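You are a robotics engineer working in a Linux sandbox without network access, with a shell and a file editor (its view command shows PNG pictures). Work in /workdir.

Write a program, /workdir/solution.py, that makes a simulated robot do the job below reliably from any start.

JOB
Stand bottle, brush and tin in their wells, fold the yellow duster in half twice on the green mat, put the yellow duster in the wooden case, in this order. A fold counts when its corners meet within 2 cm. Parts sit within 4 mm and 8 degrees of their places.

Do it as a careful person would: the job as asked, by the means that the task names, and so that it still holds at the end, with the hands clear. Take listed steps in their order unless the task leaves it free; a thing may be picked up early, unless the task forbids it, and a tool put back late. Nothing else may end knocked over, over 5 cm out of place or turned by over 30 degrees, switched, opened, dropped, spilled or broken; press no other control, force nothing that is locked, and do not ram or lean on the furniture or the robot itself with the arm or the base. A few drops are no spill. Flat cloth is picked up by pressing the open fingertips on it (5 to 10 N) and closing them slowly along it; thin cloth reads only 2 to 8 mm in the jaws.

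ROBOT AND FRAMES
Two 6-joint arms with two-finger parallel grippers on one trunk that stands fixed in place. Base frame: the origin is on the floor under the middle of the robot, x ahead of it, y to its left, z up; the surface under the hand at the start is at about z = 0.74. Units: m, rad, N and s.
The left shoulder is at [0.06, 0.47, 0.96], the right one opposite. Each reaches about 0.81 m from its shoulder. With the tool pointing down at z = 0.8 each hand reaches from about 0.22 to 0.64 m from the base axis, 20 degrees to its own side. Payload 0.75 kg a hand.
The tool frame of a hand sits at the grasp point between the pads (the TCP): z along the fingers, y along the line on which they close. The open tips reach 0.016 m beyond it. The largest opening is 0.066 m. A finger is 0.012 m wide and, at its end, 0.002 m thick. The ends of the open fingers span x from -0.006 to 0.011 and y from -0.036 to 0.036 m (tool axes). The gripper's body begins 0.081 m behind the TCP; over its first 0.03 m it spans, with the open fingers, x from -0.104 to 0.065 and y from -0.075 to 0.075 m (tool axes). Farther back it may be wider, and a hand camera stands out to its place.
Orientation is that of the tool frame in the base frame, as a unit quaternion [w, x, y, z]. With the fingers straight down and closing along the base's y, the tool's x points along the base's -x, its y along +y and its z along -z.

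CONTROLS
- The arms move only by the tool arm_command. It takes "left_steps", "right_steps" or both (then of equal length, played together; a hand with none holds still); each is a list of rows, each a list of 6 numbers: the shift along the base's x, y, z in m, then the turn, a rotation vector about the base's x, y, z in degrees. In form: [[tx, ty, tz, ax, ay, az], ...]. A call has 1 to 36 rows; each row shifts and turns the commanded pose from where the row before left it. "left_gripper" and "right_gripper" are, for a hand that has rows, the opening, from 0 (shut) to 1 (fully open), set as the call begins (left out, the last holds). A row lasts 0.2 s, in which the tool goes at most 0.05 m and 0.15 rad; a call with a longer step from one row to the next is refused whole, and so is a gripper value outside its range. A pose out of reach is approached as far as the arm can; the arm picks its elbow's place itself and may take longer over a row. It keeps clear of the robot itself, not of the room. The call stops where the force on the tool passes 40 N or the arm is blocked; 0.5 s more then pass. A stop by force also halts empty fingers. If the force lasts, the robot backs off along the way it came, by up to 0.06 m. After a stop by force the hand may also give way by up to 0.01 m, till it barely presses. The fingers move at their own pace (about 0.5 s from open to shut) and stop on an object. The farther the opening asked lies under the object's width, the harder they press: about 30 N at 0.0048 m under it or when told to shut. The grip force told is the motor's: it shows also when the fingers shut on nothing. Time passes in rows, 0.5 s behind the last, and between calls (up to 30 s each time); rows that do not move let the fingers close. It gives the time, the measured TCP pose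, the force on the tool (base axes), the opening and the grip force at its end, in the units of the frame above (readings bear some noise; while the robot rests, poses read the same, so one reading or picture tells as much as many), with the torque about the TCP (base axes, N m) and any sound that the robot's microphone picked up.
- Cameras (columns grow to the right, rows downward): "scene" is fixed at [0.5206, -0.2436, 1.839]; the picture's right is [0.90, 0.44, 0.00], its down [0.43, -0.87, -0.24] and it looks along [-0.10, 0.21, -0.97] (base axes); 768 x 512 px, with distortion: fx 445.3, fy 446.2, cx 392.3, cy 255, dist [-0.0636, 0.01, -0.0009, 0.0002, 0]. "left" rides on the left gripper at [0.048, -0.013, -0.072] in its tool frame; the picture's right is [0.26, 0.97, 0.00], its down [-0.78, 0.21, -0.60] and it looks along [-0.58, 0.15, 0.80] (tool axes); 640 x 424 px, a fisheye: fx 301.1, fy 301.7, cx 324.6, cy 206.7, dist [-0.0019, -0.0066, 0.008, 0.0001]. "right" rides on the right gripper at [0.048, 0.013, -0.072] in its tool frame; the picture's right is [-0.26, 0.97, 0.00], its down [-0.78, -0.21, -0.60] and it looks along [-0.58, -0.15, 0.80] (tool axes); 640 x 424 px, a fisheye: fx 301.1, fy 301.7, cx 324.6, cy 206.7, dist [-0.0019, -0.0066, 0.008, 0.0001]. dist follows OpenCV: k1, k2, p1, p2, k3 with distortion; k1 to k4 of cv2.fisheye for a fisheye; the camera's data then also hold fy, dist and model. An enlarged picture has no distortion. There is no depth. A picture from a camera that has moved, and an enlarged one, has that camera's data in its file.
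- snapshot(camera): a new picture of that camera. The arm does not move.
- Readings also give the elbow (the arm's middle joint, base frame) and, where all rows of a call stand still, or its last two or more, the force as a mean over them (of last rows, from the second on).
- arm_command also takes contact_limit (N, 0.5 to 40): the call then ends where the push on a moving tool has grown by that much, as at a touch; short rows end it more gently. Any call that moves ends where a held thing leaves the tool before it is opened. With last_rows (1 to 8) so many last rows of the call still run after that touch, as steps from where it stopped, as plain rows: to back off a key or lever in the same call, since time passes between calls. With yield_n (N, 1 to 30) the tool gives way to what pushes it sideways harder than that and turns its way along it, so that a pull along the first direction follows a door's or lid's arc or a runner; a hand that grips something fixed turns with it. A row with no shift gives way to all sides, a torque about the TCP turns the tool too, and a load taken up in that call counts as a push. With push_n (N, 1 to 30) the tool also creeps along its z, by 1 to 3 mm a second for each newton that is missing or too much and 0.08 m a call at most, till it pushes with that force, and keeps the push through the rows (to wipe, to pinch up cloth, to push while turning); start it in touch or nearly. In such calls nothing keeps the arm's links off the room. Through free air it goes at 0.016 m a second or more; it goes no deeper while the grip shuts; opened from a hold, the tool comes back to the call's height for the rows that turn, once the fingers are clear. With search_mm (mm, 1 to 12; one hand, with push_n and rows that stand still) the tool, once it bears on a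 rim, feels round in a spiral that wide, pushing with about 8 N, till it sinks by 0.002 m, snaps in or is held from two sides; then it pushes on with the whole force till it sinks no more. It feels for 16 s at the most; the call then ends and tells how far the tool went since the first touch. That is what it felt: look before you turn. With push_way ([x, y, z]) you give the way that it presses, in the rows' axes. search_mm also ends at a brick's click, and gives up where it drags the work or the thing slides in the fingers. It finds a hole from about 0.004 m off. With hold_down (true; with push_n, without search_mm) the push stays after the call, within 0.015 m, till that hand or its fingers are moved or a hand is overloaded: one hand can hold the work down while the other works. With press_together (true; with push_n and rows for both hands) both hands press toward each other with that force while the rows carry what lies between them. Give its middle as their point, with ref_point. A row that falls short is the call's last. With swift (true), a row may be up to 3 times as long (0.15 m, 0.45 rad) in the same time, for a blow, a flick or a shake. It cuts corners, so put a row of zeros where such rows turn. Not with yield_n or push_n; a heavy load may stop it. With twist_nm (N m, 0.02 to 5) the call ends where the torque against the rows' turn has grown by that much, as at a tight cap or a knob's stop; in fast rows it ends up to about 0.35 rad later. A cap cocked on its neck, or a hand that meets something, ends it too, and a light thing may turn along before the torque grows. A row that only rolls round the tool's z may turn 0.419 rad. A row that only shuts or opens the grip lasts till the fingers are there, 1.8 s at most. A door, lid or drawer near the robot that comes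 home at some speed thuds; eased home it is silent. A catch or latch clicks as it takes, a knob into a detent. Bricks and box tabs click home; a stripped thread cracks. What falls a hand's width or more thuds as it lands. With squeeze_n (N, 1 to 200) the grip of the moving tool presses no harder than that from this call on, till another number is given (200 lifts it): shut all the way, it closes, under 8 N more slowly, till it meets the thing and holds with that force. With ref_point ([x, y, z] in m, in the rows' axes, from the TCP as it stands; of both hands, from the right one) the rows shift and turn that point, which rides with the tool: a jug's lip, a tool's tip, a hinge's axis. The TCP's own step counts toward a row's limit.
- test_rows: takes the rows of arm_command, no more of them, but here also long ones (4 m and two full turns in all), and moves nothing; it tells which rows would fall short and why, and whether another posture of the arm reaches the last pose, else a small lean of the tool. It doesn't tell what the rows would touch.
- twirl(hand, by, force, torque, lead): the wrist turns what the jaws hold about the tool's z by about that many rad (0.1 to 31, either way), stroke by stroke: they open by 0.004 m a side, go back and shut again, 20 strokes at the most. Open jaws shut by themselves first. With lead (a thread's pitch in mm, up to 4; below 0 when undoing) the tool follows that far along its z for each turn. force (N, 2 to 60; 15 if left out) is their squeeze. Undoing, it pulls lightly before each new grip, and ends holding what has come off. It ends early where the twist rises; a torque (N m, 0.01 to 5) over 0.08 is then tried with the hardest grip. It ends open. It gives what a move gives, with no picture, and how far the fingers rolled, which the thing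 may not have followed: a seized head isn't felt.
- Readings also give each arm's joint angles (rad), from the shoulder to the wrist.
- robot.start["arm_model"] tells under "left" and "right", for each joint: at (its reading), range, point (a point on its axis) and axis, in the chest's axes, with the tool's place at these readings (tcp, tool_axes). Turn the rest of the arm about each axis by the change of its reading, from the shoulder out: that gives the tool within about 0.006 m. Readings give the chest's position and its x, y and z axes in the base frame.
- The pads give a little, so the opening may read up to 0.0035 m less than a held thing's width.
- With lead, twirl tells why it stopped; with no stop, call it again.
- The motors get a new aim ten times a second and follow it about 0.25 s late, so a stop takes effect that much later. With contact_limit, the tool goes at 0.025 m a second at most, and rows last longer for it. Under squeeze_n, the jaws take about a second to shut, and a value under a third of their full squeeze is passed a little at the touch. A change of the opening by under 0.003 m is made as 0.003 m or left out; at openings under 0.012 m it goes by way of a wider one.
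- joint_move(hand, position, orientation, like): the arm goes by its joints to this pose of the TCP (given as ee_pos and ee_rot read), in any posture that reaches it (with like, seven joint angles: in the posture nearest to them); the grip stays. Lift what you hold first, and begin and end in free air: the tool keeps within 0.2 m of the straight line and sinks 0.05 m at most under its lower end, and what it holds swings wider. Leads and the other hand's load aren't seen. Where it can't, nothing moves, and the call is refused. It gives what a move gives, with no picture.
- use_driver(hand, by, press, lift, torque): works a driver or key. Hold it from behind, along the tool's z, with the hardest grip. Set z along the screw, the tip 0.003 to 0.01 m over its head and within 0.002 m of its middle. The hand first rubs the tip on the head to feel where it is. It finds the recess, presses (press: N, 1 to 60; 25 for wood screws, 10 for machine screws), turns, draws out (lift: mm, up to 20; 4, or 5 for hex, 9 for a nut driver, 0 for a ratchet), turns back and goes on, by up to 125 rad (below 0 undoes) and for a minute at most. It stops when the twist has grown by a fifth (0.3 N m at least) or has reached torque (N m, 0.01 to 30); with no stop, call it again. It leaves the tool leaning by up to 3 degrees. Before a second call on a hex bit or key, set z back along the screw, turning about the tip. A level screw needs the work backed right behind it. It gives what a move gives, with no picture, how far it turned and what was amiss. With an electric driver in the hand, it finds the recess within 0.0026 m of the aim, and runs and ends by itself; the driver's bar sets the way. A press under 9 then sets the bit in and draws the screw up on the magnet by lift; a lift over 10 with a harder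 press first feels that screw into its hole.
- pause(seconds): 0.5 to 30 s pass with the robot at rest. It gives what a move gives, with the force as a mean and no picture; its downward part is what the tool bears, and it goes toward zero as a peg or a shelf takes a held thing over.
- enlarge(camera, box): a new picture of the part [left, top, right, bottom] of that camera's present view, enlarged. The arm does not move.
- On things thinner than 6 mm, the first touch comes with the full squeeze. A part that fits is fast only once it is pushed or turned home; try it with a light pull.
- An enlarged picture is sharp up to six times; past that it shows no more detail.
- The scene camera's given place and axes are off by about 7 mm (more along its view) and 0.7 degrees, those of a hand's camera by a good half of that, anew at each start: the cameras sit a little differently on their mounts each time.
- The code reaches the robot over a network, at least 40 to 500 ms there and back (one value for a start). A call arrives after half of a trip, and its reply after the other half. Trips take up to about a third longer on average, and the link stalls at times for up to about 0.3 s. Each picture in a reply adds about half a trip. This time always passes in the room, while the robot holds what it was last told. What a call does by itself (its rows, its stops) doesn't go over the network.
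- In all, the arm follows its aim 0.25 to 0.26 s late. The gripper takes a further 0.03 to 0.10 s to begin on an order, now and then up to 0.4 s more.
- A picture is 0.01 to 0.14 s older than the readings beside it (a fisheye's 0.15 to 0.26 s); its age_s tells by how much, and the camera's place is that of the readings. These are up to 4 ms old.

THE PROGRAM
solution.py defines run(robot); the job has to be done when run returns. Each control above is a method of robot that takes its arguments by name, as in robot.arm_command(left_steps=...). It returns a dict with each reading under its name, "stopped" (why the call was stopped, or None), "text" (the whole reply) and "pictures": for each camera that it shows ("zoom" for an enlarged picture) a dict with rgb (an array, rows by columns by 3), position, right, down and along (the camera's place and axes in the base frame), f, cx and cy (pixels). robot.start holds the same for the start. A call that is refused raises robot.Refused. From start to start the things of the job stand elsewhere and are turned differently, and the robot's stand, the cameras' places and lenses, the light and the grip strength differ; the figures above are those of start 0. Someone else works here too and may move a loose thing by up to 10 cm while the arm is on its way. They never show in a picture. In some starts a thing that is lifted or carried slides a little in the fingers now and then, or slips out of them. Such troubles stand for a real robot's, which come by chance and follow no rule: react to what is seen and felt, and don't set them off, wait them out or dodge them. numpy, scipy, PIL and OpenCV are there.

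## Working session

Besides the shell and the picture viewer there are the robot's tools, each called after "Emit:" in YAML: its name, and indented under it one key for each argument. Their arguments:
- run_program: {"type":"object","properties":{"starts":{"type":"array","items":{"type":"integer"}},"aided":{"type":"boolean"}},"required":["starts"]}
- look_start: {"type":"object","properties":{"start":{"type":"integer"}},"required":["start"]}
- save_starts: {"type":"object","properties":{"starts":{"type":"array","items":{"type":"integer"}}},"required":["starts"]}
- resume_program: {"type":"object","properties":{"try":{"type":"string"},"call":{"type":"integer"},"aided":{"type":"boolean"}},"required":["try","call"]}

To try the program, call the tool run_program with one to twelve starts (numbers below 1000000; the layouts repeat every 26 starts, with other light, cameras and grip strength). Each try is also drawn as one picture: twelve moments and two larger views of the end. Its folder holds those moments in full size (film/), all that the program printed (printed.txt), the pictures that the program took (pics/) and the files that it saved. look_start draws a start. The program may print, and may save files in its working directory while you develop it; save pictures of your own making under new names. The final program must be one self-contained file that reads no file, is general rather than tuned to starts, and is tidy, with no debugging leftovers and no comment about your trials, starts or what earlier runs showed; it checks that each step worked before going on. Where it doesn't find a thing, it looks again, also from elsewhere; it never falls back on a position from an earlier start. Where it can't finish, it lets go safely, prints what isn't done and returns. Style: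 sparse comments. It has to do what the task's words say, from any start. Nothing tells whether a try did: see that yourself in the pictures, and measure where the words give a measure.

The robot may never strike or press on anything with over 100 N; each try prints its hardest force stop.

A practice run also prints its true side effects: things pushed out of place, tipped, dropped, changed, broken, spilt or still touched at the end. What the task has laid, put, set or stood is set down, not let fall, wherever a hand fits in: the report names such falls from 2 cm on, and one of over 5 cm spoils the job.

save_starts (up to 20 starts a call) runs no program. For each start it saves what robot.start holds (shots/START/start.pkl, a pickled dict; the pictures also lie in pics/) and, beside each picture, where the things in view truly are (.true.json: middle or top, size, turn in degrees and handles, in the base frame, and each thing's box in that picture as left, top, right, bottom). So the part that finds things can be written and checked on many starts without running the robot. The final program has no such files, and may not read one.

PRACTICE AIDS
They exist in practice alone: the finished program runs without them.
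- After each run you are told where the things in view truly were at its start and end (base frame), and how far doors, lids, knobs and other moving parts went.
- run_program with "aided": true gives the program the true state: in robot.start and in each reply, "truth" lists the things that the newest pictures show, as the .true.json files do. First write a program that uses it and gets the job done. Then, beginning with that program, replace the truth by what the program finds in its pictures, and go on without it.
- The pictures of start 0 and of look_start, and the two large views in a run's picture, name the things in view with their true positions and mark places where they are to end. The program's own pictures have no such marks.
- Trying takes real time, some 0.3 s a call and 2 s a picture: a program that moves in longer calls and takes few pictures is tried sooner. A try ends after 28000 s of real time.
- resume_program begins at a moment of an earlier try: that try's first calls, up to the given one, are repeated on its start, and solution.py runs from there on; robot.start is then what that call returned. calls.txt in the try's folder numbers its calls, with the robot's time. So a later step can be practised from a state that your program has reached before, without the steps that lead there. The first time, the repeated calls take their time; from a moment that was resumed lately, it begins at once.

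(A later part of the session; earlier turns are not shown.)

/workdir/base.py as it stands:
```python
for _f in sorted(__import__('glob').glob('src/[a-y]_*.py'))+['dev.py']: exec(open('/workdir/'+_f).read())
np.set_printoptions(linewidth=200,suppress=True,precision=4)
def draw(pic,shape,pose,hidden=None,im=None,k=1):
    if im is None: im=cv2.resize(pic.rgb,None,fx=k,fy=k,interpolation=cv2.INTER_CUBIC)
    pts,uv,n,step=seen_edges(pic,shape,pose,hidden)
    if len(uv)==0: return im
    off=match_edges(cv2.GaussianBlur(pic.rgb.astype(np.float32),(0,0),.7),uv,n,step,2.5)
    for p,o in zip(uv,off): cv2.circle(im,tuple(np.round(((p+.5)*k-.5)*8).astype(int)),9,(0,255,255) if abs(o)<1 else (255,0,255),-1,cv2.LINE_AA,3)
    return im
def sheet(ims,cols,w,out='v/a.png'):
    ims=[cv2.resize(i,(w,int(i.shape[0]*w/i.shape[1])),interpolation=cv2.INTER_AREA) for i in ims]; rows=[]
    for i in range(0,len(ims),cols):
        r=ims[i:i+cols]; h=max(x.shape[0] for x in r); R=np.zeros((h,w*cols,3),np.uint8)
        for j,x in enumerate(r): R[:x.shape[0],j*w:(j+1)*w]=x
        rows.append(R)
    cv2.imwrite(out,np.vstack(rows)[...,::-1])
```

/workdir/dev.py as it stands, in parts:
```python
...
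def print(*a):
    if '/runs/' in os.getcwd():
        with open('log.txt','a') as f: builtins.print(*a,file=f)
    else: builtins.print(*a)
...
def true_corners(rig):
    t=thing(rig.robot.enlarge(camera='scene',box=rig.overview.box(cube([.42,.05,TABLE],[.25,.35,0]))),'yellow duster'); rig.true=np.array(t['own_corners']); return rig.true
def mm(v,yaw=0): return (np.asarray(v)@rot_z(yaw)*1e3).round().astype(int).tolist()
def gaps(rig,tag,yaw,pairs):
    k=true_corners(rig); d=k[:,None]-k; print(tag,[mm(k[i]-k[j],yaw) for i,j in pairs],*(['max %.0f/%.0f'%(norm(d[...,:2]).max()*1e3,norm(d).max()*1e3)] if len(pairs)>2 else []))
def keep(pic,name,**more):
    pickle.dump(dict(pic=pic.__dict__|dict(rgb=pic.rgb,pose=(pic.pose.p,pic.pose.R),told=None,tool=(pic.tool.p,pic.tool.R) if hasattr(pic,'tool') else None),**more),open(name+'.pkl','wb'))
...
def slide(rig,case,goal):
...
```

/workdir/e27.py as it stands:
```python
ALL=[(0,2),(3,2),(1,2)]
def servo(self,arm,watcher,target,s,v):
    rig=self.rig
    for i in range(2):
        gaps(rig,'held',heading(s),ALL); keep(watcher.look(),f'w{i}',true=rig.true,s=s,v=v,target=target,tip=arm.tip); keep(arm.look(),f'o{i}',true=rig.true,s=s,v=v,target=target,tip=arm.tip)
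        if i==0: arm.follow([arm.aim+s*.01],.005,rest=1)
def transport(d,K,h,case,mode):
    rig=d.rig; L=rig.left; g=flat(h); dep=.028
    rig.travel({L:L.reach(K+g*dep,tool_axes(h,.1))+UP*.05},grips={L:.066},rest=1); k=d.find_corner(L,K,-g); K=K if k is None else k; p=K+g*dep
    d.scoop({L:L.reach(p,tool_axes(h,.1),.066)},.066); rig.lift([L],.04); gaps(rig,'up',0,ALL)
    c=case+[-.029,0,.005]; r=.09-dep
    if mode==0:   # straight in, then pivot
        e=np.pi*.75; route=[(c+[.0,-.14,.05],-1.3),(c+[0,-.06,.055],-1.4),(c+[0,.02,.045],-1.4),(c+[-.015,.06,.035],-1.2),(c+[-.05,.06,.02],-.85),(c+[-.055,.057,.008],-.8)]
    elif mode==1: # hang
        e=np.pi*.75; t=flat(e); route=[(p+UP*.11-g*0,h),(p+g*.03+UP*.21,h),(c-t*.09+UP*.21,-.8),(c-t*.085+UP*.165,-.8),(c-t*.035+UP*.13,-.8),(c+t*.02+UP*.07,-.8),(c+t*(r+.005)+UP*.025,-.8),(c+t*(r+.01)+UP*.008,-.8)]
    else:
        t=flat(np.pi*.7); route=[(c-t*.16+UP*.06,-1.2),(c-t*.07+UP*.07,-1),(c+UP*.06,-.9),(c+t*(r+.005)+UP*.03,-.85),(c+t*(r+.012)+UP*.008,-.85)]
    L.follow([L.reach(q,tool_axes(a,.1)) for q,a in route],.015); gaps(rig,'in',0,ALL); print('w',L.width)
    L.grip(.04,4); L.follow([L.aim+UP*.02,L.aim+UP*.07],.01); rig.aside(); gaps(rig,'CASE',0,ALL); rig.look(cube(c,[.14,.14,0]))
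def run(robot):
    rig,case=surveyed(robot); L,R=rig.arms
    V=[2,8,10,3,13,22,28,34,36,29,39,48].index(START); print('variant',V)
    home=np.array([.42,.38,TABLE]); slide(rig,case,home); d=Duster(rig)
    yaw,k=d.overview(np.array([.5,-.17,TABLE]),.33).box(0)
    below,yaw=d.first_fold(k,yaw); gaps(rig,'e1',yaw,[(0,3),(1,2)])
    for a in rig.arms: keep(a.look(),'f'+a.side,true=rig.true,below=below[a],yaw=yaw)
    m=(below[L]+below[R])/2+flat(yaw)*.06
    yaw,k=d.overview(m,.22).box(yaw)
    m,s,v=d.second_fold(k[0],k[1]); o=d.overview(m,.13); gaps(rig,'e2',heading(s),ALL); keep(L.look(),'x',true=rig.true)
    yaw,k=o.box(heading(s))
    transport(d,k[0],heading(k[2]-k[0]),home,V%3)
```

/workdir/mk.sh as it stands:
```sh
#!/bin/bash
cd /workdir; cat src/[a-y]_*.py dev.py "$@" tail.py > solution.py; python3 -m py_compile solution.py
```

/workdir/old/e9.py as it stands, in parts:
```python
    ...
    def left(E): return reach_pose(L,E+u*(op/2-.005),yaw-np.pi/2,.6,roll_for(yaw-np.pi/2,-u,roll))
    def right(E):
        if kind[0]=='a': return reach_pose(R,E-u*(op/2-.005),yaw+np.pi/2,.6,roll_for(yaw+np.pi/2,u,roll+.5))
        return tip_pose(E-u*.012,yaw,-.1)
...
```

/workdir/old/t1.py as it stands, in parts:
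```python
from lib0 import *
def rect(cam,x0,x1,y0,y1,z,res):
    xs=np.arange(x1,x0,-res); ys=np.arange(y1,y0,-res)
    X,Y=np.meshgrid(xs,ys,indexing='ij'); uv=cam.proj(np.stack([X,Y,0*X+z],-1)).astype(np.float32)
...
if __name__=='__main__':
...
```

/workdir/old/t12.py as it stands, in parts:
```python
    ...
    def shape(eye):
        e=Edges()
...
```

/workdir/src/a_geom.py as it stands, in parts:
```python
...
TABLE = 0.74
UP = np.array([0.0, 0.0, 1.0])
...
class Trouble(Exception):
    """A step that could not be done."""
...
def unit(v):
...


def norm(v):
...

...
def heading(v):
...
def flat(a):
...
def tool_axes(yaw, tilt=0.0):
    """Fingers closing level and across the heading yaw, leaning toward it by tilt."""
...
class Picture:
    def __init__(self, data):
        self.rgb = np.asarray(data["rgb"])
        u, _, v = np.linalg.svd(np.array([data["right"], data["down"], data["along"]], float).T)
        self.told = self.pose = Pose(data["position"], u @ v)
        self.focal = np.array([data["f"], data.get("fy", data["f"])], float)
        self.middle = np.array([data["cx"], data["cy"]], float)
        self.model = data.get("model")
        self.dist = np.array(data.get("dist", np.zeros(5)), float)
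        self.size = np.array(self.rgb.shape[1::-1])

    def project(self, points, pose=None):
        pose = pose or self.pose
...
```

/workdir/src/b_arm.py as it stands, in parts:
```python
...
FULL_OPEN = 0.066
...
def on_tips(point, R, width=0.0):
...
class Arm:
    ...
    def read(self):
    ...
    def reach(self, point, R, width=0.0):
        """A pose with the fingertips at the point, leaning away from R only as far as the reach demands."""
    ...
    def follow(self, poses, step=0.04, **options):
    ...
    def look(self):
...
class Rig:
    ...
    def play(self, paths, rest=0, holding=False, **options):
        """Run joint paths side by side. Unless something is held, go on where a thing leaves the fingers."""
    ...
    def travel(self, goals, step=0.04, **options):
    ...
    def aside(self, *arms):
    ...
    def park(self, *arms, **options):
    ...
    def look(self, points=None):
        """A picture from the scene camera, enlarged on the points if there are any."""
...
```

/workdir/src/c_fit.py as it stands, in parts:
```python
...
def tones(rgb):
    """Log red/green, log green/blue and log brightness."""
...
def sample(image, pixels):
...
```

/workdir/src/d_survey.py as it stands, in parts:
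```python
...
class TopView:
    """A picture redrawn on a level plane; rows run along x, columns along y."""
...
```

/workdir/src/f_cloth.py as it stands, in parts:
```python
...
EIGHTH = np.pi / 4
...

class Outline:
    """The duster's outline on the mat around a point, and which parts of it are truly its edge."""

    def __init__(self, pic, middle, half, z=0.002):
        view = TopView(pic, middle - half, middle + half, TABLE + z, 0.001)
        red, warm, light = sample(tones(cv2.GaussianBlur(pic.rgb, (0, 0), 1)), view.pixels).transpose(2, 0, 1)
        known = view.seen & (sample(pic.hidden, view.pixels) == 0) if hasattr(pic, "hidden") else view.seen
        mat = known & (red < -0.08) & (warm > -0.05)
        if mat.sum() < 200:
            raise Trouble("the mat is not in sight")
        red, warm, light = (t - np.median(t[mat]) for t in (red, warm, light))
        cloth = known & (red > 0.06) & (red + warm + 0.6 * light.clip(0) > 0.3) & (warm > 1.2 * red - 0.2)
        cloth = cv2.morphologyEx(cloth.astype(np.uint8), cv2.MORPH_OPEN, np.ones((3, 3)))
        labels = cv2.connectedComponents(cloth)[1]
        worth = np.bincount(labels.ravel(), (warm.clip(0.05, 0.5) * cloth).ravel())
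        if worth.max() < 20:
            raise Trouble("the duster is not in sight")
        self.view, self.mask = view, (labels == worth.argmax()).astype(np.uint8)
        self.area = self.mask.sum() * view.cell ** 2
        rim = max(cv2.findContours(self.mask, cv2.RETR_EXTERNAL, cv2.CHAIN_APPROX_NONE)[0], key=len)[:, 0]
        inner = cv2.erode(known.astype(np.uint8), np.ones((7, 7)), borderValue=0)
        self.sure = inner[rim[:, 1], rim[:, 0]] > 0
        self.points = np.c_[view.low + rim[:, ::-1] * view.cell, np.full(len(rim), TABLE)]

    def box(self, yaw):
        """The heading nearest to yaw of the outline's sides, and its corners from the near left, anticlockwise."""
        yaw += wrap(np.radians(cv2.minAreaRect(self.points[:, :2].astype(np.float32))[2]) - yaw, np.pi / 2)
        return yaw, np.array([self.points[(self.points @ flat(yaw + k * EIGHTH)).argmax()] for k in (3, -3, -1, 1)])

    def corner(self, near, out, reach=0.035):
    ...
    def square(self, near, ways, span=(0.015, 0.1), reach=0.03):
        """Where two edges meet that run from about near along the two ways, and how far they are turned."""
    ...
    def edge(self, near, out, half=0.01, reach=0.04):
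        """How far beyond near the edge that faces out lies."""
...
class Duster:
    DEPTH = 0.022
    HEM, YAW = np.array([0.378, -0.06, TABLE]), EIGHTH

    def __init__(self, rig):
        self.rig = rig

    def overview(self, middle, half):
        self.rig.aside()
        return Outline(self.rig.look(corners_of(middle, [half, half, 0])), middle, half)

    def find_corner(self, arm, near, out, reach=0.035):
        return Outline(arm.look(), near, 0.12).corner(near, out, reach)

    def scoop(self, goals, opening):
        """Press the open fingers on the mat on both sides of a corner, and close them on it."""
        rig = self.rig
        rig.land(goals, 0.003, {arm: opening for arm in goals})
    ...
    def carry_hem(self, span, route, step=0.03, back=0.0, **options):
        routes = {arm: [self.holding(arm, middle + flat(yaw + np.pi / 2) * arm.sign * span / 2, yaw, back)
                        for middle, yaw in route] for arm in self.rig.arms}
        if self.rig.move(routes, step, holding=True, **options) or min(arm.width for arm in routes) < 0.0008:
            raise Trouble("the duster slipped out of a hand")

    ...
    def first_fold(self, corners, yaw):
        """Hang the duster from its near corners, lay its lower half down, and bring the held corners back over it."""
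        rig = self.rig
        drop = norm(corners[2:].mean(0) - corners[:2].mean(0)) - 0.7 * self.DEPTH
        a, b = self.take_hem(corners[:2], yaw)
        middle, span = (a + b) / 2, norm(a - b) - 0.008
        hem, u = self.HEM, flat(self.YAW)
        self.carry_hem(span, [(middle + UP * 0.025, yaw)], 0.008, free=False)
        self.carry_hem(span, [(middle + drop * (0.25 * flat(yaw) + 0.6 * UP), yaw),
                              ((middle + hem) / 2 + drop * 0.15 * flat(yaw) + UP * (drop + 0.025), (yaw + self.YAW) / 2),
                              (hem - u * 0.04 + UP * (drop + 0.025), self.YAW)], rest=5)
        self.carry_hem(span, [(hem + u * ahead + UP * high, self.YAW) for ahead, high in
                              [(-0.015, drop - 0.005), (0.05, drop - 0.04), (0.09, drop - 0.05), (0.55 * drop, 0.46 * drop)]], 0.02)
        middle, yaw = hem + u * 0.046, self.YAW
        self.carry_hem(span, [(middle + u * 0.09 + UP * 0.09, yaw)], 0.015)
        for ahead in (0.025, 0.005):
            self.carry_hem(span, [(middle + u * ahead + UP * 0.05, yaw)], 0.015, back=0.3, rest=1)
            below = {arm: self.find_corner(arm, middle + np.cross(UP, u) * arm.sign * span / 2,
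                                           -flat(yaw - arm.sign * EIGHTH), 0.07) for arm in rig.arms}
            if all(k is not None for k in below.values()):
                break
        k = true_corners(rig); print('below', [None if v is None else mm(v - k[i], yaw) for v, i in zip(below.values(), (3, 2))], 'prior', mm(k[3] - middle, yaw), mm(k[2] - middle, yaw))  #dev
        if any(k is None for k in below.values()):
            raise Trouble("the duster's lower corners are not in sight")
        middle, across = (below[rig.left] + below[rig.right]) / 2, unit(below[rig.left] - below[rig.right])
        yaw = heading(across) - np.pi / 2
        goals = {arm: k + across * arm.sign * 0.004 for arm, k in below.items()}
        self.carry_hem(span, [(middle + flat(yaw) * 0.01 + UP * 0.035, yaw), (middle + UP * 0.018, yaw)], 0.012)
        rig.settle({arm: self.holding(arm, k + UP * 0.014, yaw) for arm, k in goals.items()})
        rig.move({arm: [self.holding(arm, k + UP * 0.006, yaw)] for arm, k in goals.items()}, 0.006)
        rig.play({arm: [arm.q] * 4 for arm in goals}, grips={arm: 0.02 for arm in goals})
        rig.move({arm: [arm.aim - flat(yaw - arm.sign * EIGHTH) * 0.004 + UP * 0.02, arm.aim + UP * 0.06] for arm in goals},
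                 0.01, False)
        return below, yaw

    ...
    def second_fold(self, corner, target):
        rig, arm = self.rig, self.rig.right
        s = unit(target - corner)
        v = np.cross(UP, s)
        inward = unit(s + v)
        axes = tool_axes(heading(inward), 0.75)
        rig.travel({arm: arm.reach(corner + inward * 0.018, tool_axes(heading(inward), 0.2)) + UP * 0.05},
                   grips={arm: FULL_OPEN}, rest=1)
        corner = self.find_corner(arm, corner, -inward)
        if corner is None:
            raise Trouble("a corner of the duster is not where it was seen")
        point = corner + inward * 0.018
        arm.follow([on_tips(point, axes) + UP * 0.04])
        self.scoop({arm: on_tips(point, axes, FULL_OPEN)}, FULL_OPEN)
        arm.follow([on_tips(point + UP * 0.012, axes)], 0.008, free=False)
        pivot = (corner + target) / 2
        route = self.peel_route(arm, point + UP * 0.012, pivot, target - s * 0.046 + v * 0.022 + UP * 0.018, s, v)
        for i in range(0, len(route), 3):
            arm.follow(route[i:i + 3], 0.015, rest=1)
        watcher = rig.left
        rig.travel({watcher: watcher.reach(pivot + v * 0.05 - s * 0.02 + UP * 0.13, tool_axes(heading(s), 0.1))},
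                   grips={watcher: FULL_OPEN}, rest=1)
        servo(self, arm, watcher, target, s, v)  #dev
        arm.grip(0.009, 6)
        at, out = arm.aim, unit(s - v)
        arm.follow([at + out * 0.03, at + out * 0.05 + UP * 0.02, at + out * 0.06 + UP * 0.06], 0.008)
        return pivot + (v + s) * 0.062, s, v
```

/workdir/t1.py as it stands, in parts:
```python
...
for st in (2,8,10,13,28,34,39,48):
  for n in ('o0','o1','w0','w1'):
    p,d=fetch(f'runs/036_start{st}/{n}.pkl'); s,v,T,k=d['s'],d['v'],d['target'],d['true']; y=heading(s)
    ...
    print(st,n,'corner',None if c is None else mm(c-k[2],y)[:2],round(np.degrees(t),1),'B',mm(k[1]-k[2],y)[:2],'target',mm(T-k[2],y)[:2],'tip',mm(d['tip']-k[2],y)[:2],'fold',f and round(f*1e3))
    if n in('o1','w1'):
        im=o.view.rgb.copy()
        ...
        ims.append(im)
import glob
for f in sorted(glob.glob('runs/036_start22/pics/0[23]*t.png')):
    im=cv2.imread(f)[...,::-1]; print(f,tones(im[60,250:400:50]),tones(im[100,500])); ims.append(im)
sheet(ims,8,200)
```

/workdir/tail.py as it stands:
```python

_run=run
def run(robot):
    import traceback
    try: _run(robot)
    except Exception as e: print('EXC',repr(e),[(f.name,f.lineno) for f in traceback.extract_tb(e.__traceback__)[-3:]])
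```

View /workdir/v/a.png

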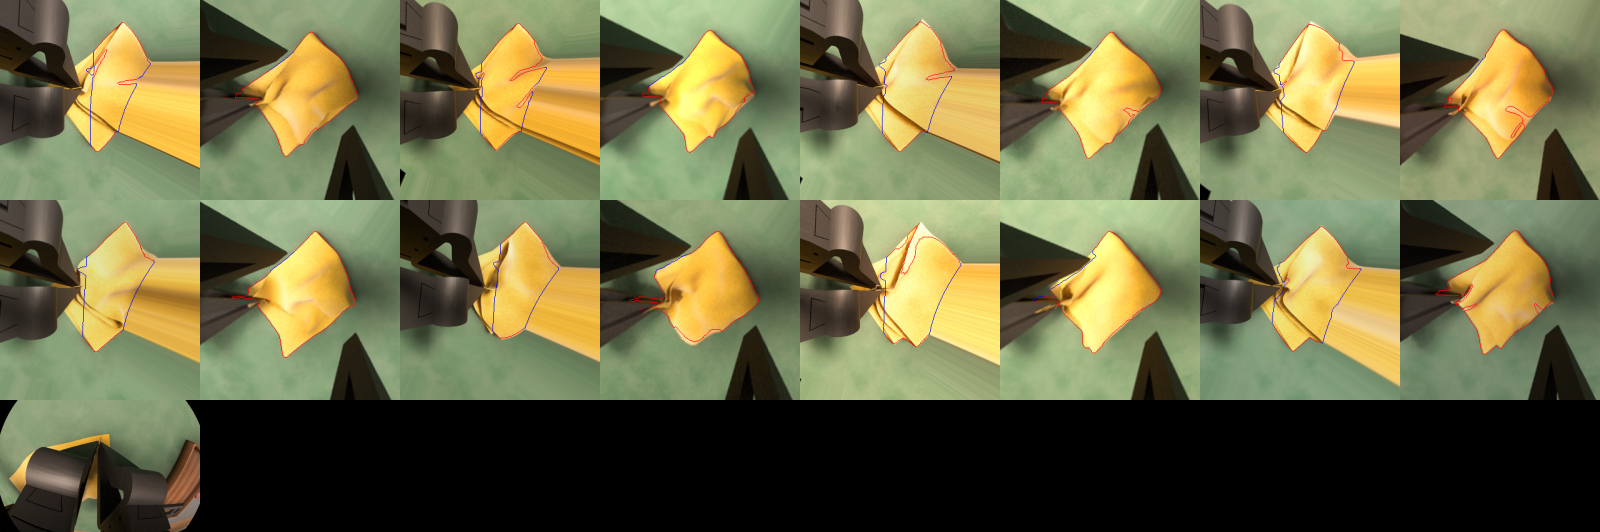

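```bash
cd /workdir && python3 - <<'EOF'
s=open('src/f_cloth.py').read()
a=s.index("    def __init__(self, pic, middle, half, z=0.002):"); b=s.index("    def box(self")
s=s[:a]+'''    def __init__(self, pic, middle, half, z=0.002):
        view = TopView(pic, middle - half, middle + half, TABLE + z, 0.001)
        red, warm, light = sample(tones(cv2.GaussianBlur(pic.rgb, (0, 0), 1)), view.pixels).transpose(2, 0, 1)
        open_view = view.seen & (sample(pic.hidden, view.pixels) == 0)
        green = open_view & (red < -0.08) & (warm > -0.05) & (light > 3.7)
        if green.sum() < 200:
            raise Trouble("the mat is not in sight")
        red, warm, light = (t - np.median(t[green]) for t in (red, warm, light))
        lit = view.seen & (light > np.where(open_view, -0.7, -0.15))
        not_mat = lit & (red > 0.06) & (red + warm + 0.6 * light.clip(0) > 0.3)
        yellow = opened(not_mat & (warm > 1.2 * red - 0.2), 3)
        cloth = opened(yellow | (not_mat & (light > 0.3) & grown(yellow, 13)), 3)
        labels = cv2.connectedComponents(cloth.astype(np.uint8))[1]
        worth = np.bincount(labels.ravel(), (warm.clip(0.05, 0.5) * cloth).ravel())
        if worth.max() < 20:
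            raise Trouble("the duster is not in sight")
        self.view, self.mask = view, (labels == worth.argmax()).astype(np.uint8)
        self.area = self.mask.sum() * view.cell ** 2
        rim = max(cv2.findContours(self.mask, cv2.RETR_EXTERNAL, cv2.CHAIN_APPROX_NONE)[0], key=len)[:, 0]
        mat = view.seen & (red < 0.1) & (np.abs(warm) < 0.25) & (light > np.where(open_view, -1.0, -0.5))
        other = opened(~mat & ~cloth, 3) | ~view.seen
        other[[0, -1]] = other[:, [0, -1]] = True
        self.sure = ~grown(other, 7)[rim[:, 1], rim[:, 0]]
        self.points = np.c_[view.low + rim[:, ::-1] * view.cell, np.full(len(rim), TABLE)]

'''+s[b:]
s=s.replace('''class Outline:''','''def opened(mask, size):
    return cv2.morphologyEx(mask.astype(np.uint8), cv2.MORPH_OPEN, np.ones((size, size))) > 0


def grown(mask, size):
    return cv2.dilate(mask.astype(np.uint8), cv2.getStructuringElement(cv2.MORPH_ELLIPSE, (size, size))) > 0


class Outline:''')
open('src/f_cloth.py','w').write(s)
s=open('src/a_geom.py').read()
s=s.replace("        self.size = np.array(self.rgb.shape[1::-1])\n","        self.size = np.array(self.rgb.shape[1::-1])\n        self.hidden = np.zeros(self.rgb.shape[:2], np.uint8)\n")
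open('src/a_geom.py','w').write(s)
s=open('t1.py').read()
s=s[:s.index('import glob')].replace("('o0','o1','w0','w1')","('o0','o1','w0')").replace("n in('o1','w1')","n in('o1','w0')")+"sheet(ims,8,200)\n"
open('t1.py','w').write(s)
EOF
python3 t1.py
```

```text
2 o0 corner None 0.0 B [-8, -6] target [6, -2] tip [-39, 23] fold 31
2 o1 corner [-3, -12] -2.6 B [1, -13] target [3, -2] tip [-32, 19] fold 31
2 w0 corner [0, -9] -4.6 B [-8, -6] target [6, -2] tip [-39, 23] fold 16
8 o0 corner [0, -6] -2.6 B [-11, -10] target [5, 2] tip [-39, 23] fold 24
8 o1 corner [0, -6] -2.8 B [-10, -11] target [5, 2] tip [-32, 20] fold 27
8 w0 corner [-5, -9] -5.1 B [-11, -10] target [5, 2] tip [-39, 23] fold 19
10 o0 corner None 0.0 B [-5, -2] target [1, 14] tip [-44, 34] fold 38
10 o1 corner None 0.0 B [-5, -2] target [1, 14] tip [-34, 36] fold 36
10 w0 corner [0, 8] -2.1 B [-5, -2] target [1, 14] tip [-44, 34] fold 16
13 o0 corner [-2, 27] -5.1 B [-2, 4] target [7, 10] tip [-41, 31] fold 29
13 o1 corner [-1, 1] -2.4 B [-3, 2] target [6, 9] tip [-30, 30] fold 29
13 w0 corner [4, 4] -1.7 B [-2, 4] target [7, 10] tip [-41, 31] fold 17
28 o0 corner [-3, -8] -2.7 B [-7, -7] target [2, 0] tip [-40, 22] fold 28
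28 o1 corner [-4, -10] -2.9 B [-7, -7] target [2, 0] tip [-33, 19] fold 31
28 w0 corner [-1, -8] -4.0 B [-7, -7] target [2, 0] tip [-40, 22] fold 22
34 o0 corner None 0.0 B [-10, -3] target [24, 17] tip [-22, 40] fold 18
34 o1 corner None 0.0 B [-11, -4] target [24, 17] tip [-11, 40] fold 12
34 w0 corner [2, -5] -10.6 B [-10, -3] target [24, 17] tip [-22, 40] fold -4
39 o0 corner [-5, 7] -7.5 B [-21, -13] target [12, 14] tip [-35, 38] fold -12
39 o1 corner [-6, -1] -8.0 B [-22, -14] target [12, 14] tip [-24, 36] fold -2
39 w0 corner None 0.0 B [-21, -13] target [12, 14] tip [-35, 38] fold 7
48 o0 corner [-3, -6] -2.8 B [-10, -9] target [2, 4] tip [-41, 25] fold 27
48 o1 corner [-3, -7] -3.0 B [-8, -12] target [2, 4] tip [-34, 23] fold 27
48 w0 corner [-6, -9] -5.0 B [-10, -9] target [2, 4] tip [-41, 25] fold 19
```

View /workdir/v/a.png

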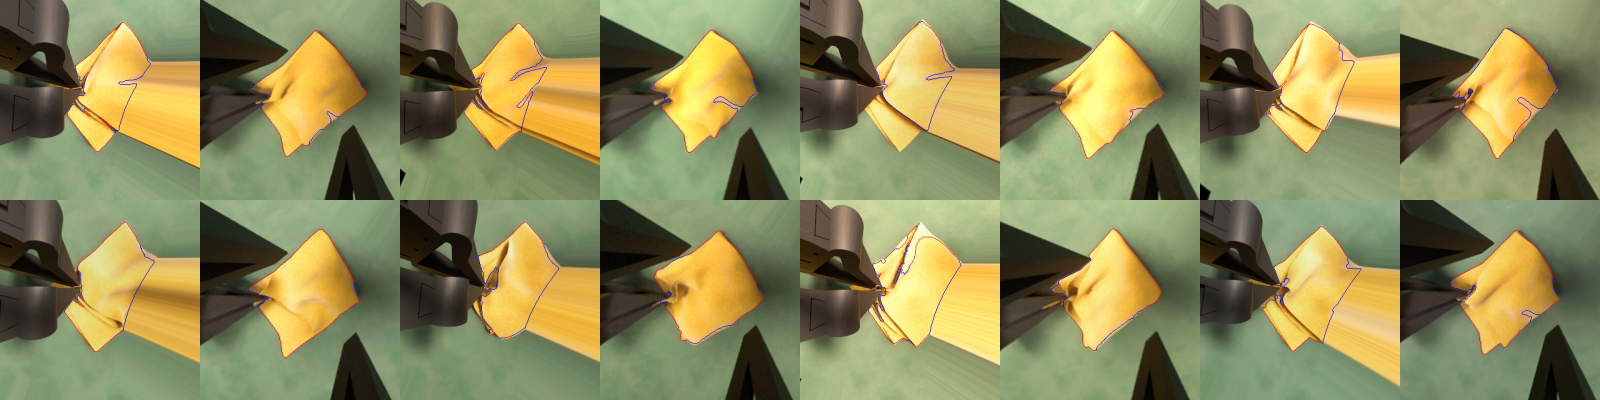

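```bash
cd /workdir && python3 - <<'EOF'
s=open('src/f_cloth.py').read()
s=s.replace("np.array([0.378, -0.06, TABLE])","np.array([0.378, -0.075, TABLE])")
s=s.replace("    DEPTH = 0.022\n","    DEPTH = 0.022\n    SLACK, WIDE = 0.008, 0.004\n")
s=s.replace("norm(a - b) - 0.008","norm(a - b) - self.SLACK").replace("arm.sign * 0.004 for arm, k in below","arm.sign * self.WIDE for arm, k in below")
s=s.replace("for arm in routes) < 0.0008","for arm in routes) < 0.0003")
s=s.replace('''        cloth = opened(yellow | (not_mat & (light > 0.3) & grown(yellow, 13)), 3)
''','''        cloth = opened(yellow | (not_mat & (light > 0.3) & grown(yellow, 13)), 3)
        cloth |= ~grown(~grown(cloth, 15), 15) & (red > 0.06)
''')
s=s.replace('''        for ahead in (0.025, 0.005):''','''        for ahead in (0.025, 0.005, 0.05):''')
s=s.replace('''        return Outline(arm.look(), near, 0.12).corner(near, out, reach)
''','''        try:
            return Outline(arm.look(), near, 0.12).corner(near, out, reach)
        except Trouble:
            return None
''')
s=s.replace('''        self.carry_hem(span, [(middle + UP * 0.025, yaw)], 0.008, free=False)
''','''        print('span', round(norm(a - b) * 1e3), round(norm(rig.left.tip - rig.right.tip) * 1e3))  #dev
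        self.carry_hem(span, [(middle + UP * 0.025, yaw)], 0.008, free=False)
        print(round(norm(rig.left.tip - rig.right.tip) * 1e3))  #dev
''')
s=s.replace('''        rig.play({arm: [arm.q] * 4 for arm in goals}, grips={arm: 0.02 for arm in goals})
''','''        print('tips', [mm(a.tip - k, yaw) for a, k in below.items()], [a.width for a in below]); gaps(rig, 'h1', yaw, [(0, 3), (1, 2)])  #dev
        rig.play({arm: [arm.q] * 4 for arm in goals}, grips={arm: 0.02 for arm in goals})
''')
s=s.replace('''        arm.follow([on_tips(point, axes) + UP * 0.04])
        self.scoop({arm: on_tips(point, axes, FULL_OPEN)}, FULL_OPEN)
        arm.follow([on_tips(point + UP * 0.012, axes)], 0.008, free=False)
''','''        arm.follow([arm.reach(point, axes) + UP * 0.04])
        if not self.scoop({arm: arm.reach(point, axes, FULL_OPEN)}, FULL_OPEN):
            raise Trouble("the duster's corners could not be picked up")
        arm.follow([arm.reach(point + UP * 0.012, axes)], 0.008, free=False)
''')
s=s.replace("watcher.reach(pivot + v * 0.05 - s * 0.02 + UP * 0.13","watcher.reach(pivot + v * 0.03 - s * 0.015 + UP * 0.14")
s=s.replace("        servo(self, arm, watcher, target, s, v)  #dev","        target = servo(self, arm, watcher, target, s, v)  #dev")
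s=s.replace("        return pivot + (v + s) * 0.062, s, v","        return target, s, v")
open('src/f_cloth.py','w').write(s)
e=open('e27.py').read()
a=e.index('def servo'); b=e.index('def transport')
e=e[:a]+'''def servo(self,arm,watcher,G,s,v):
    rig=self.rig; y=heading(s); seen=False
    for i in range(4):
        pic=watcher.look(); o=Outline(pic,G+(v-s)*.06,.16)
        if i==0:
            c,t=o.square(G,(-s,v))
            if c is not None: G=c
            k=true_corners(rig); print('G',c is not None,mm(G-k[2],y)[:2],mm(k[1]-k[2],y)[:2])
        f=o.edge(G-s*self.FOLD+v*.025,-s); side=self.SIDE-(arm.tip-G)@v
        keep(pic,f'w{i}',true=rig.true,s=s,v=v,target=G,tip=arm.tip)
        if f is None or i==3 or (abs(f)<.0015 and abs(side)<.003): break
        arm.follow([arm.aim+s*np.clip(1.5*f,-.006,.025)+v*side],.005,rest=1)
    print('servo',i,f and round(f*1e3),mm(arm.tip-G,y)); gaps(rig,'held',y,ALL); keep(arm.look(),'o1',true=rig.true)
    return G
def sweep(d,G,s,v,z):
    R=d.rig.right; e=unit(s-v); ax=tool_axes(heading(e)+np.pi/2,.1); at=lambda a,h:R.reach(G+e*a+UP*h,ax)
    d.rig.travel({R:at(-.06,.08)},grips={R:0}); R.follow([at(-.06,.035)],.02); R.follow([at(-.05,z+.004),at(-.04,z)],.005); R.follow([at(.005,z),at(.015,z+.03)],.008); R.follow([at(.015,.08)])
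'''+e[b:]
a=e.index("    home=np.array")
e=e[:a]+'''    home=np.array([.42,.38,TABLE]); slide(rig,case,home); d=Duster(rig)
    d.SLACK,d.WIDE=[(.008,.01),(.02,.004),(.032,-.003)][V%3]; d.FOLD=[.135,.130][V//3%2]; d.SIDE=.018; z=[.009,.013][V//6]
    yaw,k=d.overview(np.array([.5,-.17,TABLE]),.33).box(0)
    below,yaw=d.first_fold(k,yaw); gaps(rig,'e1',yaw,[(0,3),(1,2)])
    for a in rig.arms: keep(a.look(),'f'+a.side,true=rig.true,below=below[a],yaw=yaw)
    m=(below[L]+below[R])/2+flat(yaw)*.06
    yaw,k=d.overview(m,.22).box(yaw)
    G,s,v=d.second_fold(k[0],k[1]); m=G+(v-s)*.062; gaps(rig,'e2',heading(s),ALL); keep(L.look(),'x',true=rig.true); rig.aside(L)
    sweep(d,G,s,v,z); o=d.overview(m,.11); gaps(rig,'sw',heading(s),ALL)
    yaw,k=o.box(heading(s))
    transport(d,k[0],heading(k[2]-k[0]),home,2*(V%2))
'''
e=e.replace("gaps(rig,'up',0,ALL)","gaps(rig,'up',h+EIGHTH,ALL)").replace("gaps(rig,'in',0,ALL); print('w',L.width)","pass").replace("rig.aside(); gaps(rig,'CASE',0,ALL)","rig.park(L); gaps(rig,'CASE',-.15,ALL)")
open('e28.py','w').write(e)
EOF
./mk.sh e28.py
```

```text
(no output)
```

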